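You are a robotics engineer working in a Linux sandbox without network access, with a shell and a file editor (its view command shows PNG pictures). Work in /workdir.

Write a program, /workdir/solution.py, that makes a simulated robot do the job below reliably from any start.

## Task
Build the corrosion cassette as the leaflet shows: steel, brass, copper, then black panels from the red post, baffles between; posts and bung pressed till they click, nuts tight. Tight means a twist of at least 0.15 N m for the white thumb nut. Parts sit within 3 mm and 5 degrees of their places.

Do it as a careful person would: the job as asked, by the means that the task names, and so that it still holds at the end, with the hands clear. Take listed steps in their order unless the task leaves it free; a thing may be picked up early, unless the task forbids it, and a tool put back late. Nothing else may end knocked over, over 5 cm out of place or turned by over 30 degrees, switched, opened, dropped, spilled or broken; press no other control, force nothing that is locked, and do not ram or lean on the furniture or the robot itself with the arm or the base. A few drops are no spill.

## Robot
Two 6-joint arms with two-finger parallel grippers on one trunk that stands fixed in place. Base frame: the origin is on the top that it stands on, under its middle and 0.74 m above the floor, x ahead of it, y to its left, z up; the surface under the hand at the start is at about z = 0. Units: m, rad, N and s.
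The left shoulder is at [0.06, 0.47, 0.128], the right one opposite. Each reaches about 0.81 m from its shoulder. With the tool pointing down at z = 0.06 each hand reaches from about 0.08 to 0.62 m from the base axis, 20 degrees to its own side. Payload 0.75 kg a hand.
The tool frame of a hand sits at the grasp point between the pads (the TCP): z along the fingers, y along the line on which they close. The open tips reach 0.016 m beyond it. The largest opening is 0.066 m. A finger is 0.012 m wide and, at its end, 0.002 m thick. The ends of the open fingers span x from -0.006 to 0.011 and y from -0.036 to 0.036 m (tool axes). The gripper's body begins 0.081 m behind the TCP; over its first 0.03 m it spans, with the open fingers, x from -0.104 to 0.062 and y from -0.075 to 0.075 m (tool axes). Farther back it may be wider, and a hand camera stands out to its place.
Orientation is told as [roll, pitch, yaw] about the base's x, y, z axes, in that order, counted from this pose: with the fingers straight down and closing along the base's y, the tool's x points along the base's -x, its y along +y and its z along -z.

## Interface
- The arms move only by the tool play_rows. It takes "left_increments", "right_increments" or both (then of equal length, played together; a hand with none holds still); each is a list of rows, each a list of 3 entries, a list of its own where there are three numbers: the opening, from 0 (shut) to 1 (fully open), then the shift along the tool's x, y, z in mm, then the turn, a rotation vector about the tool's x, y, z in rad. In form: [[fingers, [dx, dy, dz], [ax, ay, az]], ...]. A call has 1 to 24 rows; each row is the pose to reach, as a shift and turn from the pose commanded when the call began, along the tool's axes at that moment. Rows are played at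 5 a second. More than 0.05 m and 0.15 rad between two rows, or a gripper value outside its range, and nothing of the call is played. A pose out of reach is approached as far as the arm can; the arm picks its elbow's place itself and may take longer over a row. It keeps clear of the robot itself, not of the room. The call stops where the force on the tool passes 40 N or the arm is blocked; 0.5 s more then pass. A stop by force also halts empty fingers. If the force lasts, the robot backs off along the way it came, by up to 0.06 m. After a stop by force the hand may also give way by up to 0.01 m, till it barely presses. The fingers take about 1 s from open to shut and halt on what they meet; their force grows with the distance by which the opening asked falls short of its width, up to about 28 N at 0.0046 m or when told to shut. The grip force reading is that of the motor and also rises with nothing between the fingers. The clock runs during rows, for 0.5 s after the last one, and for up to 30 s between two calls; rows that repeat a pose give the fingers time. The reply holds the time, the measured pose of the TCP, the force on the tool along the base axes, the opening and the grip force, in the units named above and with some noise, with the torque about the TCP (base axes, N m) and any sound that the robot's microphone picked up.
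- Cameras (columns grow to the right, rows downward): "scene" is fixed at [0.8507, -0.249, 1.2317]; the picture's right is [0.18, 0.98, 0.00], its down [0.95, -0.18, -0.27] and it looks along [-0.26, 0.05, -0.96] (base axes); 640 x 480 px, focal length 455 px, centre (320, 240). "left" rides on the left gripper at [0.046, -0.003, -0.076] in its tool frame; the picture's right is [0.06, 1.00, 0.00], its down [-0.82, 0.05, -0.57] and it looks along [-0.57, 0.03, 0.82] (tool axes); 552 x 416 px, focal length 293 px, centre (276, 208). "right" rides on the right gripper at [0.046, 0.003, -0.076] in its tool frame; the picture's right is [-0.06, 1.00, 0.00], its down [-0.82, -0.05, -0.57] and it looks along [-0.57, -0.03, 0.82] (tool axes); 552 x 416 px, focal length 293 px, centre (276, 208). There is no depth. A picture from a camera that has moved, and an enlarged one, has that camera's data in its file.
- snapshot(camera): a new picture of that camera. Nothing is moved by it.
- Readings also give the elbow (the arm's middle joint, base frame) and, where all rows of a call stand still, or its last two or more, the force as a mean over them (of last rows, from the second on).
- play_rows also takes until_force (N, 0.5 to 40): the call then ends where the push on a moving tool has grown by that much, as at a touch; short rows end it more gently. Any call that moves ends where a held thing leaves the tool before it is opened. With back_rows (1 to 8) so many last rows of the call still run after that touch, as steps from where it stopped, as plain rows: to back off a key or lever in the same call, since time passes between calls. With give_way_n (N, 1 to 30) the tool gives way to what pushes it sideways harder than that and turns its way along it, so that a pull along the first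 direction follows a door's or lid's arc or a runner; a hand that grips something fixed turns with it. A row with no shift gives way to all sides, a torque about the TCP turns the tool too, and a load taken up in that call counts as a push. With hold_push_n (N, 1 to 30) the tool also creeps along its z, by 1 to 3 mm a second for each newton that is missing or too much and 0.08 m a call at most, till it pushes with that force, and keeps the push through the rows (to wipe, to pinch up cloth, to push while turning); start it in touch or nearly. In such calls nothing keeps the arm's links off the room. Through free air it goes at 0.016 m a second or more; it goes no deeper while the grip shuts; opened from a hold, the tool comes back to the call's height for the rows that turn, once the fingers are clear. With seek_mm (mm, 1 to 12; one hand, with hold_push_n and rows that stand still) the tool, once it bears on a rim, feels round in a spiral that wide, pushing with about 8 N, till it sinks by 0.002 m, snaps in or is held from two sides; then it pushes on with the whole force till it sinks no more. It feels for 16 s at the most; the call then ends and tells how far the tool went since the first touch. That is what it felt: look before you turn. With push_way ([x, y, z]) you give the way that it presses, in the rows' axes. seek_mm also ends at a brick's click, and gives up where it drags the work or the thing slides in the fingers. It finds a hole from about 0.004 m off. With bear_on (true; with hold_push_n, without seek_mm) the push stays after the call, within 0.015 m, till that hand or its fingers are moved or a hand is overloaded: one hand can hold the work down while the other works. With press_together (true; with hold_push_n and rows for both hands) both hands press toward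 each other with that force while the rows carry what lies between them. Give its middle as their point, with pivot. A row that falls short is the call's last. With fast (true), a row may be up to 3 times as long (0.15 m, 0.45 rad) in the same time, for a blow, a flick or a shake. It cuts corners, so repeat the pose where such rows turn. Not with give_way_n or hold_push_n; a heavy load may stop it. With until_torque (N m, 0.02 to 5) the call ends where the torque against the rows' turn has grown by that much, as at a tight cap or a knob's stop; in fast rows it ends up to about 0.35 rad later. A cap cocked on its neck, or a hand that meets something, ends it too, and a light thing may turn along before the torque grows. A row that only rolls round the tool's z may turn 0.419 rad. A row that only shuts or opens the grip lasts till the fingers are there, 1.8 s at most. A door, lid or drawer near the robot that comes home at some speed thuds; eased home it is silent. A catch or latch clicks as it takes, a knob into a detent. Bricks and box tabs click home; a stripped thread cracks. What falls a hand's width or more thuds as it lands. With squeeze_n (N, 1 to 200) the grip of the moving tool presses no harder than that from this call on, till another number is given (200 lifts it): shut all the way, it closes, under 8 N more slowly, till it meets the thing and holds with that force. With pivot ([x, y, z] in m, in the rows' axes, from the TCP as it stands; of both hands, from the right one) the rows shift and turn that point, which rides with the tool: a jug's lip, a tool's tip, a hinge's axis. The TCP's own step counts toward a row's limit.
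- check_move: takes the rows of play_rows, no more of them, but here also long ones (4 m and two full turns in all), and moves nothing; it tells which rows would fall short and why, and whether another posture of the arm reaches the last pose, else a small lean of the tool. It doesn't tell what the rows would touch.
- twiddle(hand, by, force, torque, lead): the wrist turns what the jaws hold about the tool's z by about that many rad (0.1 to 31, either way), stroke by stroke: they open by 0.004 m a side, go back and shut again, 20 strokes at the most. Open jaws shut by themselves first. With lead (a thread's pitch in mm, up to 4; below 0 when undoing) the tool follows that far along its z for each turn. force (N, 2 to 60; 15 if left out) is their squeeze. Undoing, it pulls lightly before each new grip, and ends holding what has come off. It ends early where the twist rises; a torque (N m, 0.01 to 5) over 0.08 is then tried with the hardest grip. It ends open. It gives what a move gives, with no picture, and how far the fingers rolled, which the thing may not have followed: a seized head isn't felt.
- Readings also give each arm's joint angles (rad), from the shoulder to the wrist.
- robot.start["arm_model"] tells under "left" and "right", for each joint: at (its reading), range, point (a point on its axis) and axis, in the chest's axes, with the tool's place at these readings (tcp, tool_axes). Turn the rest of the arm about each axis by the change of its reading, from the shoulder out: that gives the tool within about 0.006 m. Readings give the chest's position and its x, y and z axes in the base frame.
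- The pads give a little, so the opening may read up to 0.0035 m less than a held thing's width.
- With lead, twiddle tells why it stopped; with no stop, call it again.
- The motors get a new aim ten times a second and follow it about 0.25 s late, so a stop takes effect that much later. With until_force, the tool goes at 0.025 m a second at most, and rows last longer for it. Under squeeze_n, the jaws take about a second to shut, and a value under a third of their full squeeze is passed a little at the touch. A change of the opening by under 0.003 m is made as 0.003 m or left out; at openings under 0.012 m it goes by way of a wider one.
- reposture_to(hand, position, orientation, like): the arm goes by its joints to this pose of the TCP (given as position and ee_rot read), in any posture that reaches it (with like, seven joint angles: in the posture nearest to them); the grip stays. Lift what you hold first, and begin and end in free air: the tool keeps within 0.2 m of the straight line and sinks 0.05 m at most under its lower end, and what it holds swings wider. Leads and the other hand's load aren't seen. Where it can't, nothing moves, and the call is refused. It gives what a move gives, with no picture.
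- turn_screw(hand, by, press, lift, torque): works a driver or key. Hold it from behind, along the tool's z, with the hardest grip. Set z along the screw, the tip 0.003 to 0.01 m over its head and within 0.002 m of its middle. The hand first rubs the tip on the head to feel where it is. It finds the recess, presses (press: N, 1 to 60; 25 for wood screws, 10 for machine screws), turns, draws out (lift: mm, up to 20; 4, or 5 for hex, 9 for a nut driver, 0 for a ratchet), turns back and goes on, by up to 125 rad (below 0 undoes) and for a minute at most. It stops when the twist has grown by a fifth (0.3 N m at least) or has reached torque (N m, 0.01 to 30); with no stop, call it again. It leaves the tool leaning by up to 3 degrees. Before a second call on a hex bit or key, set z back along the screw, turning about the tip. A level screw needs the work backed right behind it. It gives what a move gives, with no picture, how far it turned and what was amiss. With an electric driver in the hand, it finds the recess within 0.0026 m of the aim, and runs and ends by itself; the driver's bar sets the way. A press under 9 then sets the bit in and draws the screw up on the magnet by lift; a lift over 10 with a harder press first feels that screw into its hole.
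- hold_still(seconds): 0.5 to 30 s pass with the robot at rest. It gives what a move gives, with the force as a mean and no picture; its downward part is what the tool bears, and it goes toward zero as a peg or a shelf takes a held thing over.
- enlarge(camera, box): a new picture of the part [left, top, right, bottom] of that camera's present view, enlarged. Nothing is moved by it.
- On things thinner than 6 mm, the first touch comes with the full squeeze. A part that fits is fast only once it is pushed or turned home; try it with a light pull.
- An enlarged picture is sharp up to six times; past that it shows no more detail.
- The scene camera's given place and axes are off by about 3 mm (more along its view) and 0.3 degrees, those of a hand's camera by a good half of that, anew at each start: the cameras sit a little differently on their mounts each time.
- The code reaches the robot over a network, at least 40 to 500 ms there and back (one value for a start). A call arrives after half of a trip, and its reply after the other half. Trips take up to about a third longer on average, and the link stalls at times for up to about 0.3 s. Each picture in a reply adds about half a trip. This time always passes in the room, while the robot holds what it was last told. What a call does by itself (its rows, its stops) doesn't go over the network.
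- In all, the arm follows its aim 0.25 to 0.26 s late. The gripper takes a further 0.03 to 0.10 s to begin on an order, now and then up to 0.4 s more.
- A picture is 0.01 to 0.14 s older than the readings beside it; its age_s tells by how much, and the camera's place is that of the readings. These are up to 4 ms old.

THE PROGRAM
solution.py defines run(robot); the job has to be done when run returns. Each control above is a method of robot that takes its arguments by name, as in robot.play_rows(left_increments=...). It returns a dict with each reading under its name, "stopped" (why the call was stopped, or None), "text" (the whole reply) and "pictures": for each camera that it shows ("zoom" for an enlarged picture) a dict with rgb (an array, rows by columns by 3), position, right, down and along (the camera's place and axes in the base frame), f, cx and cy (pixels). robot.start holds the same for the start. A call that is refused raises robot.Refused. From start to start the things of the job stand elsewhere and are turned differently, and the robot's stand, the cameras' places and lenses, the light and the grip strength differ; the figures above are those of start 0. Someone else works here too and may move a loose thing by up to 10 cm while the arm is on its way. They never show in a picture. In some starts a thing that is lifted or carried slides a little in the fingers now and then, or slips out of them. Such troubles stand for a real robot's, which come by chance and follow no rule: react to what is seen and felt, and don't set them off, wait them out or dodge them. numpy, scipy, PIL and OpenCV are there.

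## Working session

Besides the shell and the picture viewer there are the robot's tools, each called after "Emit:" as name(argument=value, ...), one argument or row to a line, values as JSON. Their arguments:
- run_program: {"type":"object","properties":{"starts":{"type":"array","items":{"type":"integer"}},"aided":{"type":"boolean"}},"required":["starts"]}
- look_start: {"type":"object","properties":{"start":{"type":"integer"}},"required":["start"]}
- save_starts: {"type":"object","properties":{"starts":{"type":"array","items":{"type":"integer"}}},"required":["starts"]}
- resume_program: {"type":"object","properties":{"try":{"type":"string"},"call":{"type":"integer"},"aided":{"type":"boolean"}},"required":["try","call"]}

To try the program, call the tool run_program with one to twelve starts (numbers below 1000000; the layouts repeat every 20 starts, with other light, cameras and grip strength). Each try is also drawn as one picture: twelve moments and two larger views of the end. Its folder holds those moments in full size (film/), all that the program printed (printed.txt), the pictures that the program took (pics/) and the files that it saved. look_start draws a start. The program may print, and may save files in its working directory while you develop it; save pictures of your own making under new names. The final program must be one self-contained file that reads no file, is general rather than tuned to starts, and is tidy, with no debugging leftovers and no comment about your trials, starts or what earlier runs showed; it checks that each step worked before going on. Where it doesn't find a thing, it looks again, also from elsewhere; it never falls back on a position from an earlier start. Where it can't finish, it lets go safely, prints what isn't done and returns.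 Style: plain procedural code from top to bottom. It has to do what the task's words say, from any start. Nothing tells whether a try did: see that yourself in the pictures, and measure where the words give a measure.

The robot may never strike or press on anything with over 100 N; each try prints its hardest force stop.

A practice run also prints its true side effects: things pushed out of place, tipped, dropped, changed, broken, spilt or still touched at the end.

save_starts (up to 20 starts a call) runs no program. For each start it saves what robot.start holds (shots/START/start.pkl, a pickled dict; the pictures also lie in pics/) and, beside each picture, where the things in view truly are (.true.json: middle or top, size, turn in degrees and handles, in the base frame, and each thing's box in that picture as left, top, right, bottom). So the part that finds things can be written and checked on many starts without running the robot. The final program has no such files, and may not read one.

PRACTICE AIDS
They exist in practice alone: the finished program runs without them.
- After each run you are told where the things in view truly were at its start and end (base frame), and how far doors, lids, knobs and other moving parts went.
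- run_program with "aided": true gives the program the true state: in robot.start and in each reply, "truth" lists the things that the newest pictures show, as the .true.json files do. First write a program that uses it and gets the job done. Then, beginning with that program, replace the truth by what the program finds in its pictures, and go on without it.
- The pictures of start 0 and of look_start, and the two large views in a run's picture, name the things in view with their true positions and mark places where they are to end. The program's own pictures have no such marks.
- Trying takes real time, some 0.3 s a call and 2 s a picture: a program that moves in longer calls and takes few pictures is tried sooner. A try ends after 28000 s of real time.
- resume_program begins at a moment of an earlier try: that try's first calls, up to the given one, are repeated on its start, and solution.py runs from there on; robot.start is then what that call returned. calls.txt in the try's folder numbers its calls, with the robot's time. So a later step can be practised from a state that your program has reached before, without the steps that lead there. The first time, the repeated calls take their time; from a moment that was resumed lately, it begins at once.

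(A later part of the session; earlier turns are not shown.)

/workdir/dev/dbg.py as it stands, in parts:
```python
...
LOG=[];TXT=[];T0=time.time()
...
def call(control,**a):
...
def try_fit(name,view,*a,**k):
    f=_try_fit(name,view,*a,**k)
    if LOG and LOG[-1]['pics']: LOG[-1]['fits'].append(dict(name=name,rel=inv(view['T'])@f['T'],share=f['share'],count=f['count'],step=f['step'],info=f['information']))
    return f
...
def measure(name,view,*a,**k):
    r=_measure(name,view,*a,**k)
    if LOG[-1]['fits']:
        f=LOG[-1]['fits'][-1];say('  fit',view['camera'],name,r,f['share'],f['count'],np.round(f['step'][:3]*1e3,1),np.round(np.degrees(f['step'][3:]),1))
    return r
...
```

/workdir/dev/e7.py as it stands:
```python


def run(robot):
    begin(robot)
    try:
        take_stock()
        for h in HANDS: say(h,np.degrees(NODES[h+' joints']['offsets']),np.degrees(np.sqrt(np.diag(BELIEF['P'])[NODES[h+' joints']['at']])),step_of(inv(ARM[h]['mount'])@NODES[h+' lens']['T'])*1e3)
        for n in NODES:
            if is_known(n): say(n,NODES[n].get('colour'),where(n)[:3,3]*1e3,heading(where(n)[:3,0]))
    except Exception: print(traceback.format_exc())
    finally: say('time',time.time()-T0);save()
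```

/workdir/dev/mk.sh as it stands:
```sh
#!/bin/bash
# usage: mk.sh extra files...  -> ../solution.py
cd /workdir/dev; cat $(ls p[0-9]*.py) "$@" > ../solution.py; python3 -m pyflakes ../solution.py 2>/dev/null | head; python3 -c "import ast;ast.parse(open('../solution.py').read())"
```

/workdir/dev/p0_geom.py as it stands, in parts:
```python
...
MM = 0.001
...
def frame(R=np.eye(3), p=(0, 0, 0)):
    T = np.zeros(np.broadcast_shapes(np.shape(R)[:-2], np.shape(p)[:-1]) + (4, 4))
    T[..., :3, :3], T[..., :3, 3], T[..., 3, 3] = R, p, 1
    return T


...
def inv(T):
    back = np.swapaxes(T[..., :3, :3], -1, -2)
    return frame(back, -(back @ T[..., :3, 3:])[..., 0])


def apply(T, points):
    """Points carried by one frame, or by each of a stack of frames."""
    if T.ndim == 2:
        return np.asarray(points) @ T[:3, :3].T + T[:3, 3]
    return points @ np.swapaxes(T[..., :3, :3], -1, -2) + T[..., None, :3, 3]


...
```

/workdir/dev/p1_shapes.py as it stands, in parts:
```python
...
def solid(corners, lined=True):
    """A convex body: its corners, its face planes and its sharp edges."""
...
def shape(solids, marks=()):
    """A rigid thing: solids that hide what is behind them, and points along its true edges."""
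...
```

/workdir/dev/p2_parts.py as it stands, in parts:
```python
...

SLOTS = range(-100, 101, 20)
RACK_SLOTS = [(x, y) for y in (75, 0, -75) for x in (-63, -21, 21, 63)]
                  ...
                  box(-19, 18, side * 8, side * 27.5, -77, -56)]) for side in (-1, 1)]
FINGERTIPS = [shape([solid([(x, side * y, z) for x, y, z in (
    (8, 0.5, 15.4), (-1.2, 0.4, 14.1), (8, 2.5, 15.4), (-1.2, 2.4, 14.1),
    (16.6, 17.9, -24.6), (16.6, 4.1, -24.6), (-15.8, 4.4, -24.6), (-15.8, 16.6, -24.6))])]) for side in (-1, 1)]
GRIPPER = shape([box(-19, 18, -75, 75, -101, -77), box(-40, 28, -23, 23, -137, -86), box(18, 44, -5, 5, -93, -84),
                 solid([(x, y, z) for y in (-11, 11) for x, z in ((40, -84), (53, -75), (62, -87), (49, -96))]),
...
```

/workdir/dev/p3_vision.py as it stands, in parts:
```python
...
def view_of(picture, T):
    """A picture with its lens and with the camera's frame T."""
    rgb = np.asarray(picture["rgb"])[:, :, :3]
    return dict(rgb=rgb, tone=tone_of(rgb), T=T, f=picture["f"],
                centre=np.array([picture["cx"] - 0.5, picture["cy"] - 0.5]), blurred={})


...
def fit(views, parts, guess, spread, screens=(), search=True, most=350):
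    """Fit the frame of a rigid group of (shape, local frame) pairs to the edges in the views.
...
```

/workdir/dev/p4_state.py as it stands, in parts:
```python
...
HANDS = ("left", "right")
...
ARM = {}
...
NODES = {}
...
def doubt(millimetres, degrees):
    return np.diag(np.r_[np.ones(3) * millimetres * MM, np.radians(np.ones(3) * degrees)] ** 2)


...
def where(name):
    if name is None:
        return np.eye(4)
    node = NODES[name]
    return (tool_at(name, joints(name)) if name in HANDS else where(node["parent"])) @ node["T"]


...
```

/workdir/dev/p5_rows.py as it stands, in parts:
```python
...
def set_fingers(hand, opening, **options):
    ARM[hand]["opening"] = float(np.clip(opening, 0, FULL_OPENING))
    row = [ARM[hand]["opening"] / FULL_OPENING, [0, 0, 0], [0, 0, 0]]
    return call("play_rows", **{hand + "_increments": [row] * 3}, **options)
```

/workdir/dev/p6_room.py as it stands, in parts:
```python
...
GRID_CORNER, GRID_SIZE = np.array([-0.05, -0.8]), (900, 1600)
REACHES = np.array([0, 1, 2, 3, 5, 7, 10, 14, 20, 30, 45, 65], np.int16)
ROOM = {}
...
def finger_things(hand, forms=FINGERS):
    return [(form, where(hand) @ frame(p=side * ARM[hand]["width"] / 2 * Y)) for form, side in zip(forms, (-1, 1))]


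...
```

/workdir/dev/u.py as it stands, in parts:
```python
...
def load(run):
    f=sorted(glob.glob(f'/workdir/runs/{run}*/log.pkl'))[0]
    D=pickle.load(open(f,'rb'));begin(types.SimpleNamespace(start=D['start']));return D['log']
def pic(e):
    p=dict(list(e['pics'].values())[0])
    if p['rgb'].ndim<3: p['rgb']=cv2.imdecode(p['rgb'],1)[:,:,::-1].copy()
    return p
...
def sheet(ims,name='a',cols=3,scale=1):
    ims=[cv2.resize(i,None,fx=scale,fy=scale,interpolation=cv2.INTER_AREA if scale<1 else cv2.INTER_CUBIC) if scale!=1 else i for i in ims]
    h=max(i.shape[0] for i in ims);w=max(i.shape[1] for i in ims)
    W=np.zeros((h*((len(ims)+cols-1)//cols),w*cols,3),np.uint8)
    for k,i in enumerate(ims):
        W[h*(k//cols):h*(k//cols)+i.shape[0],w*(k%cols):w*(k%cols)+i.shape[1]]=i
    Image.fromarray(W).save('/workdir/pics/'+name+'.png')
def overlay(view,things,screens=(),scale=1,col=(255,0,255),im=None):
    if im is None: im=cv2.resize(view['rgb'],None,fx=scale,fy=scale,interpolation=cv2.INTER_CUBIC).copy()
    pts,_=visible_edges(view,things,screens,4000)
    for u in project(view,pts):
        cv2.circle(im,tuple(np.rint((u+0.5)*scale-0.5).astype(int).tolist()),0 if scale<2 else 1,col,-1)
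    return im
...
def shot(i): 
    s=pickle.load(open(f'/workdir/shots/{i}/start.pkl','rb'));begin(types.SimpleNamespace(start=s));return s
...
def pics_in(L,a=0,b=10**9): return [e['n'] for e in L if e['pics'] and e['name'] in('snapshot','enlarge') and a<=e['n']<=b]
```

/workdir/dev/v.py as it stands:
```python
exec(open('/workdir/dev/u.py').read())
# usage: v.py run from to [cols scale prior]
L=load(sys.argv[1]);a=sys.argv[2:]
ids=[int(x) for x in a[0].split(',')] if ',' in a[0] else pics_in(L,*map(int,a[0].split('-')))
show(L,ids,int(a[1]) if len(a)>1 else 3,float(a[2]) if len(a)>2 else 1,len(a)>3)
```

View /workdir/pics/a.png

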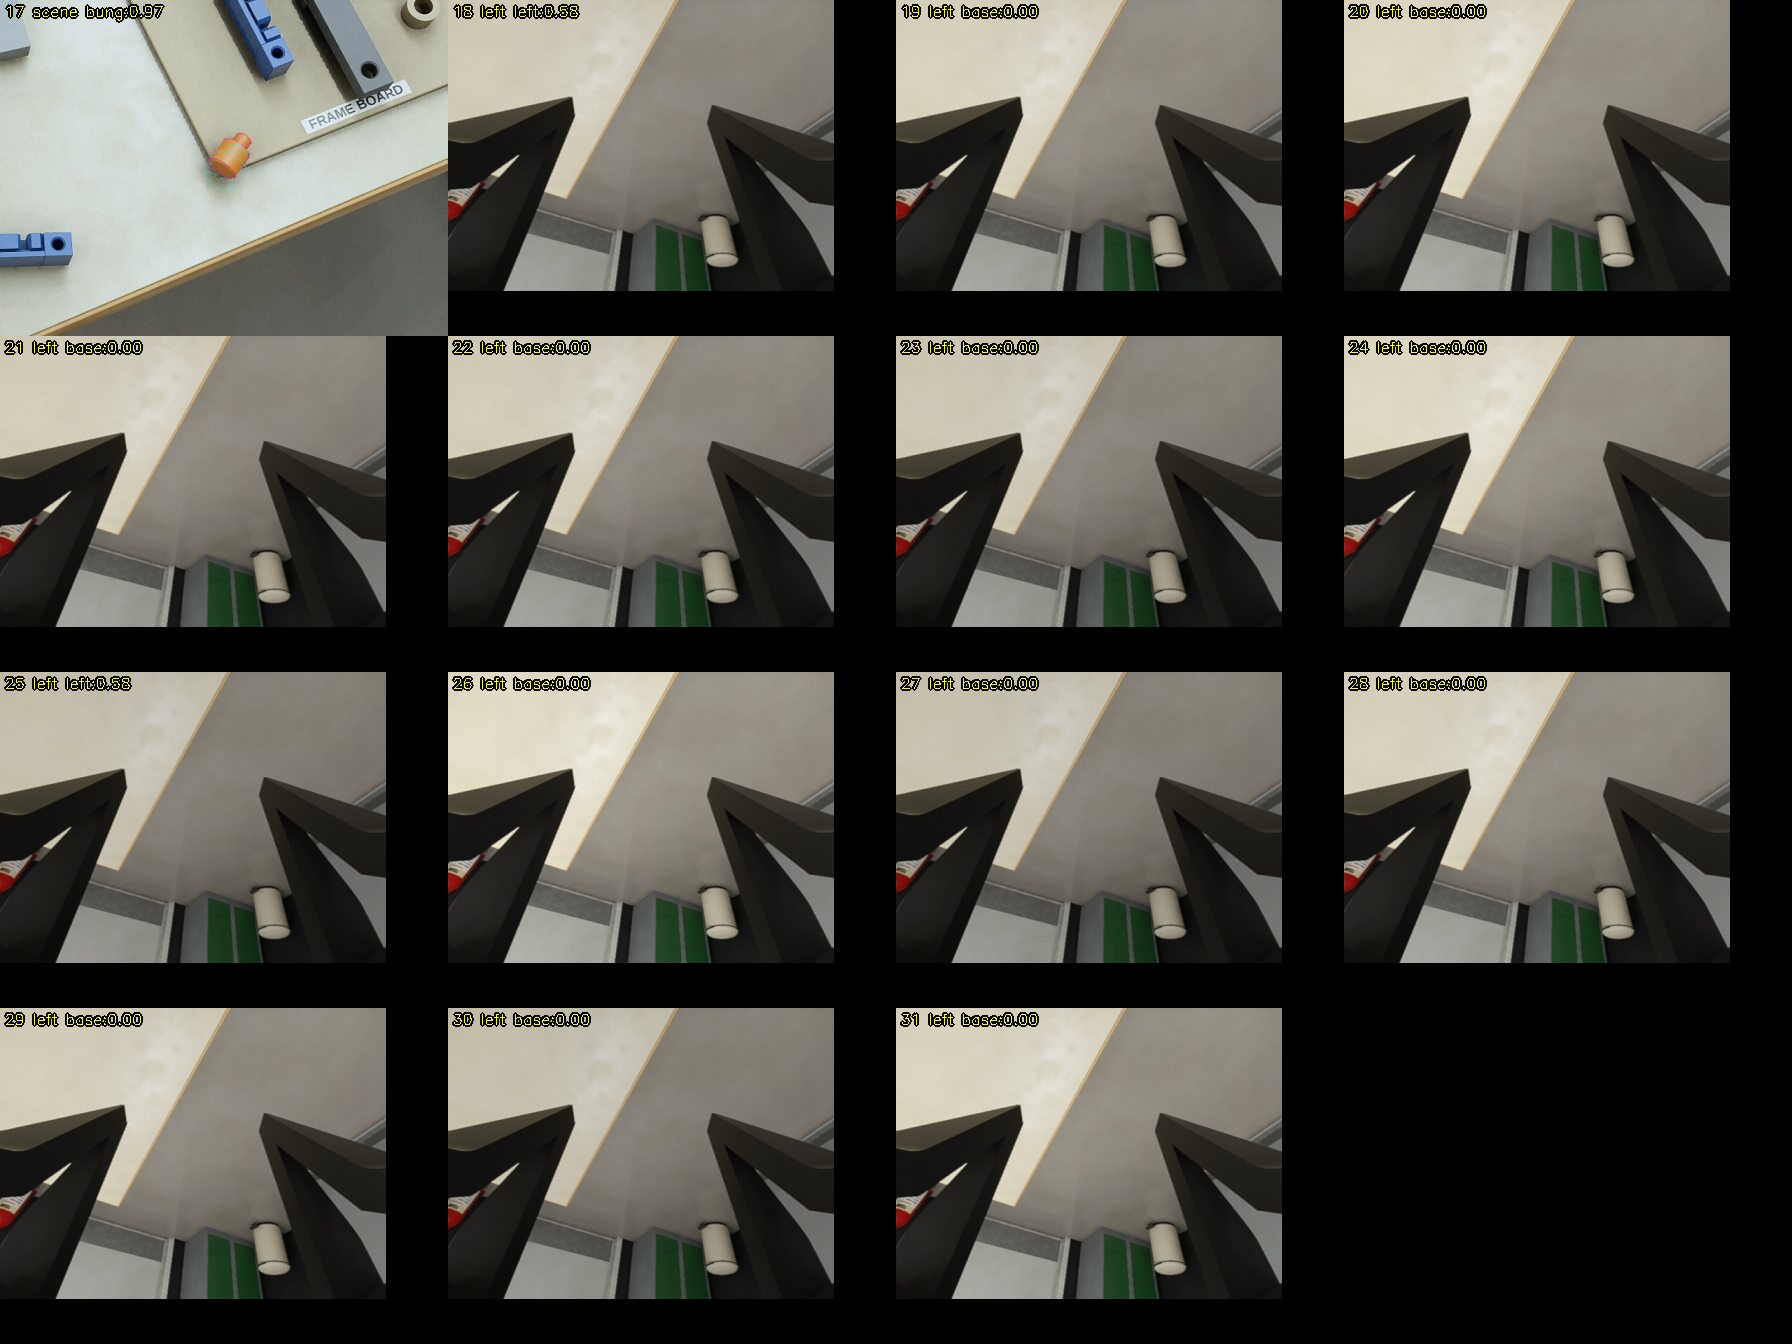

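```bash
cd /workdir/dev; sed -i 's/REACHES = np.array(\[0, 1, 2, 3, 5, 7, 10, 14, 20, 30, 45, 65\]/REACHES = np.array([0, 1, 2, 3, 5, 7, 10, 14, 20, 28, 38, 50, 65, 85]/' p6_room.py
cat > t15.py <<'EOF'
exec(open('u.py').read())
ims=[];R=[]
for i in range(20):
    s=shot(i)
    for h in HANDS:
        v=dict(view_of(s['pictures'][h],where(h+' lens')),camera=h,creep=np.eye(4))
        parts = [(form, inv(where(h)) @ T) for form, T in finger_things(h, FINGERTIPS)]
        f=try_fit(h,v,parts=parts,screens=[]);R.append(np.r_[f['step'][:3]*1e3,np.degrees(f['step'][3:]),f['share']])
        if i in(0,9) and h=='left':
            v2=dict(v,rgb=(255*(v['rgb']/255.)**.55).astype(np.uint8))
            ims.append(overlay(v2,[(a,f['T']@b) for a,b in parts],scale=2)[200:620,:])
R=np.array(R);print(np.median(R[::2],0),R[::2].std(0));print(np.median(R[1::2],0),R[1::2].std(0));sheet(ims,'a',1)
EOF
python3 t15.py
```

```text
[-0.87  0.11  2.13  0.08  0.2   0.16  0.62] [1.26 1.23 1.73 0.09 0.08 0.1  0.04]
[-1.37  0.    3.84  0.    0.28 -0.1   0.6 ] [1.17 1.35 1.67 0.1  0.12 0.09 0.03]
```

View /workdir/pics/a.png

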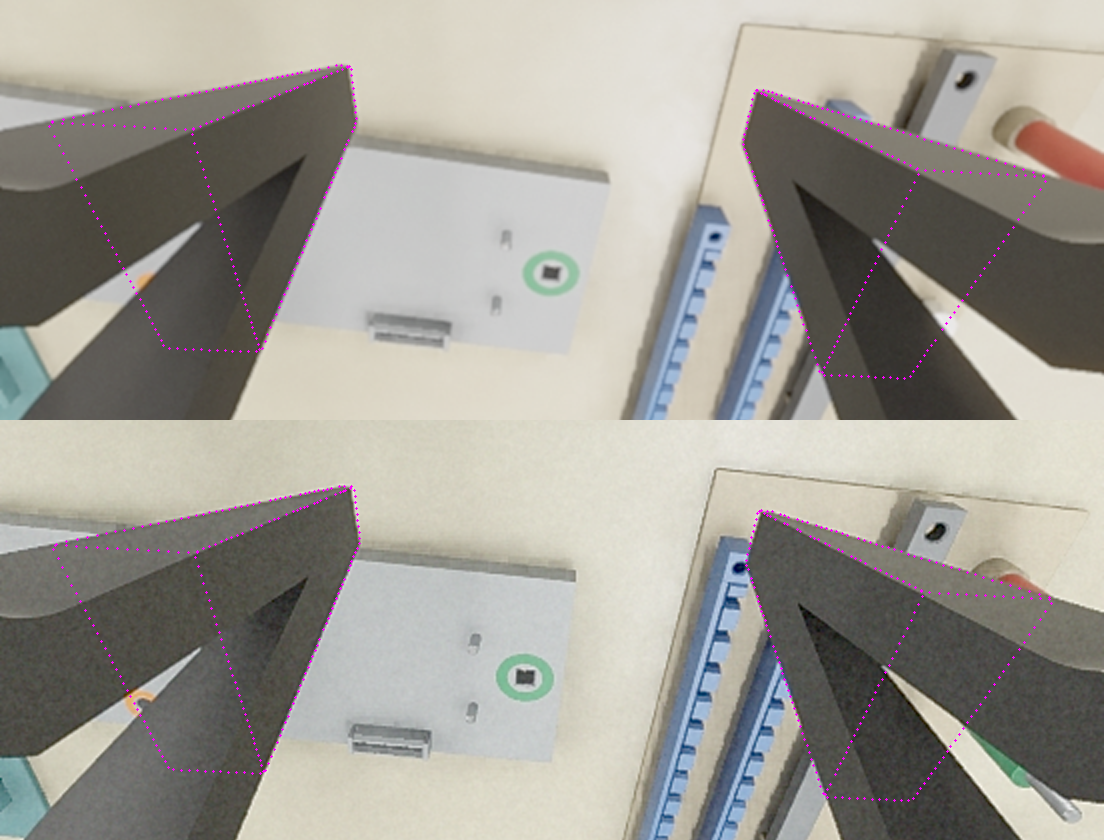

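```bash
cd /workdir/dev; python3 - <<'EOF'
s=open('p2_parts.py').read()
a=s.index('FINGERTIPS =');b=s.index('GRIPPER =')
s=s[:a]+'''FINGERTIPS = [fingertip(side) for side in (-1, 1)]
'''+s[b:]
s=s.replace('''SLOTS = range(-100''','''def fingertip(side):
    body = solid([(x, side * y, z) for x, y, z in (
        (8, 0.5, 15.4), (-1.2, 0.4, 14.1), (8, 2.5, 15.4), (-1.2, 2.4, 14.1),
        (16.6, 17.9, -24.6), (16.6, 4.1, -24.6), (-15.8, 4.4, -24.6), (-15.8, 16.6, -24.6))])
    return shape([dict(body, lines=[(a, b) for a, b in body["lines"] if max(a[2], b[2]) > 0])])


SLOTS = range(-100''')
open('p2_parts.py','w').write(s)
s=open('e7.py').read()
s=s.replace("        for n in NODES:","""        for h in HANDS:
            for w in (.066,.045,.024,.012,0):
                set_fingers(h,w);call('hold_still',seconds=1);call('snapshot',camera=h)
        for n in NODES:""")
open('e7.py','w').write(s)
s=open('dbg.py').read()
s=s.replace("    if LOG[-1]['fits']:","    if LOG[-1]['fits'] and r is not None:")
open('dbg.py','w').write(s)
EOF
./mk.sh dbg.py e7.py
```

```text
(no output)
```

Emit:
run_program(
  starts=[3],
)

```text
start 3: the program ran to its end; ended at 158 s after 78 calls; force stops 0; side effects: none; picture: runs/012_start3/film.png
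truly, at the start (base frame, m): cassette base middle [0.429, -0.165, 0.016], turned 80.0 degrees; slotted rail middle [0.595, -0.157, 0.011], turned -111.0 degrees; slotted rail middle [0.466, 0.123, 0.017], turned 179.0 degrees; steel panel middle [0.489, -0.438, 0.036], turned 89.0 degrees; steel panel middle [0.564, -0.481, 0.036], turned 89.0 degrees; white baffle middle [0.413, -0.52, 0.036], turned 89.0 degrees; brass panel middle [0.565, -0.397, 0.036], turned 89.0 degrees; brass panel middle [0.414, -0.478, 0.036], turned 89.0 degrees; white baffle middle [0.488, -0.522, 0.036], turned 89.0 degrees; copper panel middle [0.563, -0.523, 0.036], turned 89.0 degrees; copper panel middle [0.49, -0.396, 0.036], turned 89.0 degrees; white baffle middle [0.414, -0.436, 0.036], turned 89.0 degrees; anodised panel middle [0.564, -0.439, 0.036], turned 89.0 degrees; anodised panel middle [0.489, -0.48, 0.036], turned 89.0 degrees; keeper bar middle [0.467, 0.169, 0.02], turned 179.0 degrees; purple lot tag middle [0.338, -0.426, 0.027], turned 89.0 degrees
truly, at the end (base frame, m): cassette base middle [0.429, -0.165, 0.016], turned 80.0 degrees; slotted rail middle [0.595, -0.157, 0.011], turned -111.0 degrees; slotted rail middle [0.466, 0.123, 0.017], turned 179.0 degrees; steel panel middle [0.489, -0.438, 0.036], turned 89.0 degrees; steel panel middle [0.564, -0.481, 0.036], turned 89.0 degrees; white baffle middle [0.413, -0.52, 0.036], turned 89.0 degrees; brass panel middle [0.565, -0.397, 0.036], turned 89.0 degrees; brass panel middle [0.414, -0.478, 0.036], turned 89.0 degrees; white baffle middle [0.488, -0.522, 0.036], turned 89.0 degrees; copper panel middle [0.563, -0.523, 0.036], turned 89.0 degrees; copper panel middle [0.49, -0.396, 0.036],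 turned 89.0 degrees; white baffle middle [0.414, -0.436, 0.036], turned 89.0 degrees; anodised panel middle [0.564, -0.439, 0.036], turned 89.0 degrees; anodised panel middle [0.489, -0.48, 0.036], turned 89.0 degrees; keeper bar middle [0.467, 0.169, 0.02], turned 179.0 degrees; purple lot tag middle [0.338, -0.426, 0.027], turned 89.0 degrees
```

```bash
cd /workdir/dev; grep -v scene ../runs/012_start3/log.txt | cut -c1-150 | grep -v "fit.*rail"; python3 v.py 012_start3 19-48 5 0.55 p
```

```text
[22]   fit left base True 0.88 350 [-0.4, -0.4, -0.2] [0.4, -0.0, -0.0]
[22]   fit left board True 1.0 42 [-0.0, 0.0, 0.1] [0.0, 0.0, -0.0]
[24]   fit left base True 1.0 69 [-3.0, -2.0, 0.2] [-0.5, 0.9, 0.0]
[24]   fit left board True 0.87 350 [-0.3, 1.3, 0.6] [0.1, 0.5, 0.2]
[24]   fit left keeper True 0.97 350 [0.9, -0.0, 0.1] [-0.2, 0.1, 0.1]
[26]   fit left board True 0.89 312 [1.6, -2.0, 3.6] [-0.1, -0.1, 0.4]
[26]   fit left keeper True 0.97 198 [-0.1, -0.4, -0.4] [0.6, -0.0, 0.0]
[28]   fit left base True 0.91 350 [0.7, 2.1, -0.5] [0.4, 0.2, -0.3]
[30]   fit left base True 0.89 350 [-1.6, 0.8, -0.0] [0.2, 0.0, -0.1]
[30]   fit left board True 0.87 350 [-0.4, 0.1, -0.3] [-0.2, -0.1, 0.3]
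[30]   fit left keeper True 0.97 350 [0.4, -0.1, -0.1] [-0.2, 0.0, 0.1]
[32]   fit left base True 0.95 350 [0.6, 0.4, 1.8] [0.0, 0.1, -0.1]
[37]   fit right base True 0.93 350 [0.6, -0.3, 0.7] [0.4, -0.0, 0.4]
[37]   fit right keeper True 0.98 131 [-0.1, -0.0, -0.5] [0.0, 0.2, 0.0]
[39]   fit right base True 0.91 350 [6.9, -2.0, 3.6] [-0.2, -0.6, 0.2]
[39]   fit right rack True 0.91 350 [-1.9, -0.6, 0.9] [0.2, 0.2, 0.0]
[39]   fit right keeper True 0.92 53 [-1.1, -0.1, -1.1] [-0.1, -0.1, 0.1]
[41]   fit right base True 1.0 27 [-0.7, 0.3, -0.3] [0.0, 0.1, 0.1]
[41]   fit right rack True 0.96 350 [0.3, -0.2, 1.1] [0.2, 0.4, 0.2]
[43]   fit right base True 0.91 350 [-1.3, 0.4, -0.1] [0.1, 0.1, -0.1]
[43]   fit right rack True 0.99 69 [-0.1, -0.0, 0.3] [-0.0, 0.2, 0.0]
[43]   fit right keeper True 0.99 79 [0.2, 0.1, -0.2] [-0.2, 0.1, -0.1]
[45]   fit right base True 0.9 272 [3.2, 1.3, 0.5] [0.6, 0.1, 0.0]
[45]   fit right rack True 0.93 350 [-1.5, -1.1, 0.8] [-0.2, 0.1, 0.1]
[47]   fit right base True 0.96 350 [-2.6, -0.6, -0.7] [-0.1, 0.4, 0.3]
[47]   fit right rack True 0.94 350 [-0.2, 1.0, 0.6] [0.0, 0.2, -0.1]
[48] left [0.85, 0.01, 0.08, -3.52, -0.16, 1.47] [0.09, 0.17, 0.26, 0.18, 0.2, 0.25] [-1.14, 0.58, -2.66, -3.43, -1.46, 2.28]
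[48] right [0.72, 0.1, 0.21, -1.98, -0.43, -3.74] [0.11, 0.16, 0.2, 0.12, 0.15, 0.22] [-0.36, 0.49, -5.8, -0.24, -0.52, 1.41]
[78] base None [428.03, -166.39, 0.11] 80.38
[78] rack None [489.08, -460.12, -0.13] 89.24
[78] board None [465.24, 167.68, -0.01] -0.68
[78] leaflet None [274.61, -125.09, -0.01] 0.94
[78] panel 0 white [413.24, -522.11, 5.9] 89.24
[78] panel 1 brass [413.8, -480.12, 5.89] 89.24
[78] panel 2 white [414.36, -438.12, 5.89] 89.24
[78] panel 4 white [488.24, -523.11, 5.88] 89.24
[78] panel 5 black [488.8, -481.12, 5.88] 89.24
[78] panel 6 steel [489.36, -439.12, 5.87] 89.24
[78] panel 7 copper [489.92, -397.12, 5.87] 89.24
[78] panel 8 copper [563.23, -524.11, 5.87] 89.24
[78] panel 9 steel [563.79, -482.12, 5.86] 89.24
[78] panel 10 black [564.35, -440.12, 5.86] 89.24
[78] panel 11 brass [564.91, -398.12, 5.85] 89.24
[78] tag purple [337.4, -428.3, 5.9] 88.91
[78] keeper grey [466.27, 167.75, 13.94] -0.7
[78] red post red [345.15, 221.07, 20.02] -0.68
[78] green post green [407.15, 220.39, 20.01] -0.68
[78] rail 1 blue [594.71, -158.64, -0.18] 68.71
[78] rail 2 blue [471.2, 122.03, 5.55] -0.83
[78] nut 1 white [472.93, 218.62, 7.08] 17.87
[78] nut 2 white [245.65, 293.76, 0.96] 110.96
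[78] bung orange [624.49, 74.92, 14.09] 29.81
[78] time 133.14
```

View /workdir/pics/a.png

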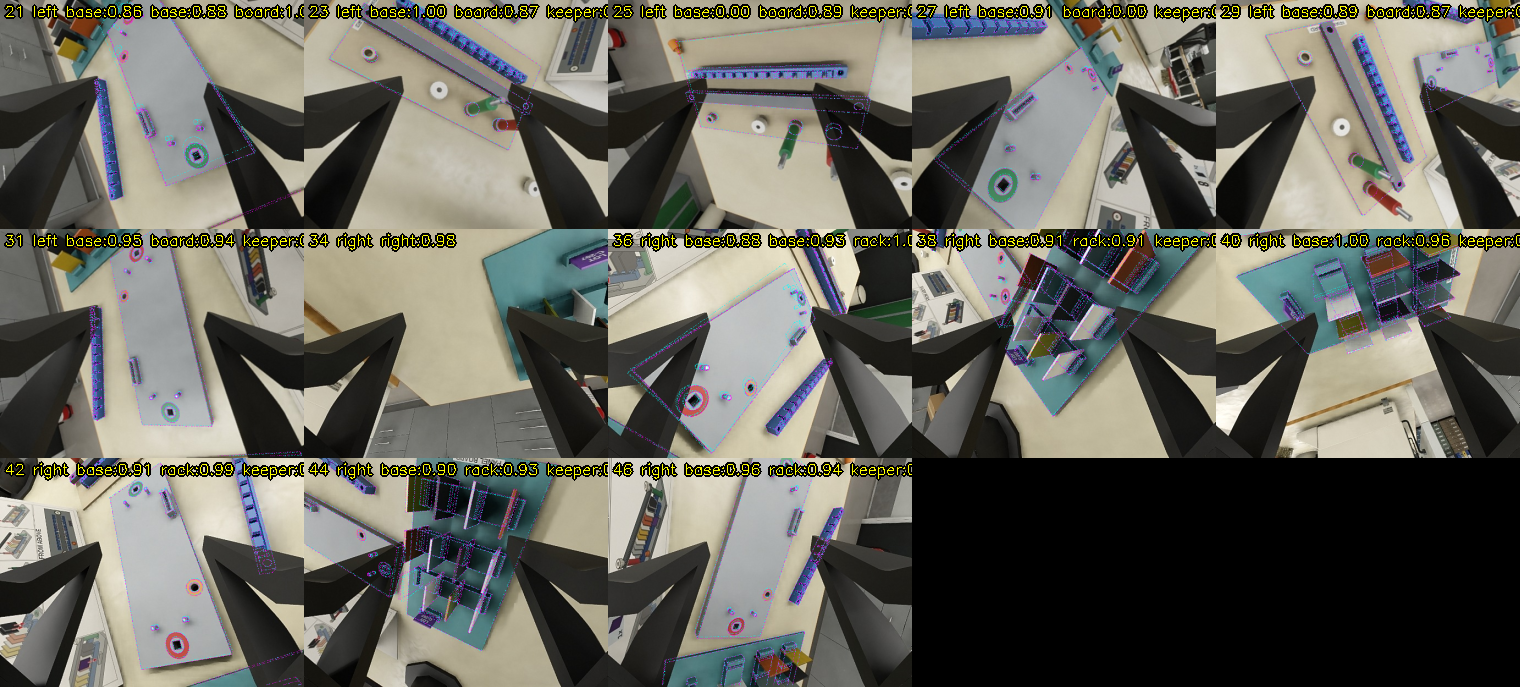

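```bash
cd /workdir/dev; grep "fit.*rail 2" ../runs/012_start3/log.txt | cut -c1-150; cat > t15.py <<'EOF'
exec(open('u.py').read())
L=load('012');ims=[]
for k in pics_in(L,48):
    e=L[k];h=e['args']['camera'];w=e['last'][h+'_width'];v=view_of(pic(e),ARM[h]['mount']);o=[]
    for form,side in zip(FINGERTIPS,(-1,1)):
        T=frame(p=side*w/2*Y);T2,I,sh,n=fit([v],[(form,np.eye(4))],T,doubt([2,2,2],.05))
        tip=apply(T2,np.array([8,side*.5,15.4])*MM);c=apply(inv(v['T']),tip);o.append(c/c[2])
    print(h,w,e['last'][h+'_grasp_force'],np.round(np.array(o)[:,:2].ravel()*1e3,1),'sep',round(np.linalg.norm(o[0]-o[1]),4),'nominal depth',round(apply(inv(v['T']),np.array([8,0,15.4])*MM)[2]*1e3,1))
    if h=='left': ims.append((255*(v['rgb']/255.)**.55).astype(np.uint8)[60:300,120:430])
sheet(ims,'a',5)
EOF
python3 t15.py
```

```text
[14]   fit scene rail 2 True 0.59 350 [0.1, 6.7, 1.2] [0.2, 0.2, -0.1]
[24]   fit left rail 2 False 0.42 350 [-2.6, 0.5, -2.6] [-0.0, 0.6, 0.5]
[26]   fit left rail 2 True 0.66 350 [-0.7, 0.5, -1.7] [0.3, 0.3, 0.3]
[30]   fit left rail 2 False 0.51 350 [-3.1, 0.5, -0.6] [0.2, 0.5, 0.4]
[37]   fit right rail 2 True 0.71 248 [-0.0, 0.1, -0.9] [0.2, 0.6, 0.0]
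[39]   fit right rail 2 True 0.77 53 [-0.6, 0.1, 0.4] [0.4, 0.3, 0.0]
[43]   fit right rail 2 True 0.67 118 [-1.3, 0.1, 0.6] [0.6, 0.1, 0.1]
left 0.066 0.1 [-334.5 -234.6  343.2 -195.9] sep 0.6788 nominal depth 96.8
left 0.045 0.0 [-224.3 -228.6  237.5 -202.4] sep 0.4626 nominal depth 96.8
left 0.0239 0.0 [-114.8 -223.7  132.  -209. ] sep 0.2473 nominal depth 96.8
left 0.012 0.2 [ -53.1 -220.6   71.1 -212.8] sep 0.1245 nominal depth 96.8
left 0.0 24.9 [  18.4 -217.    -0.6 -216.4] sep 0.019 nominal depth 96.8
right 0.066 0.1 [-327.3 -190.9  323.3 -227.5] sep 0.6517 nominal depth 97.4
right 0.045 0.0 [-225.8 -196.6  218.1 -222.1] sep 0.4446 nominal depth 97.4
right 0.0239 0.1 [-123.5 -202.9  113.  -217.1] sep 0.2369 nominal depth 97.4
right 0.012 0.0 [ -64.9 -206.    53.6 -214.5] sep 0.1189 nominal depth 97.4
right 0.0 24.7 [   4.3 -210.2  -15.3 -210.4] sep 0.0196 nominal depth 97.4
```

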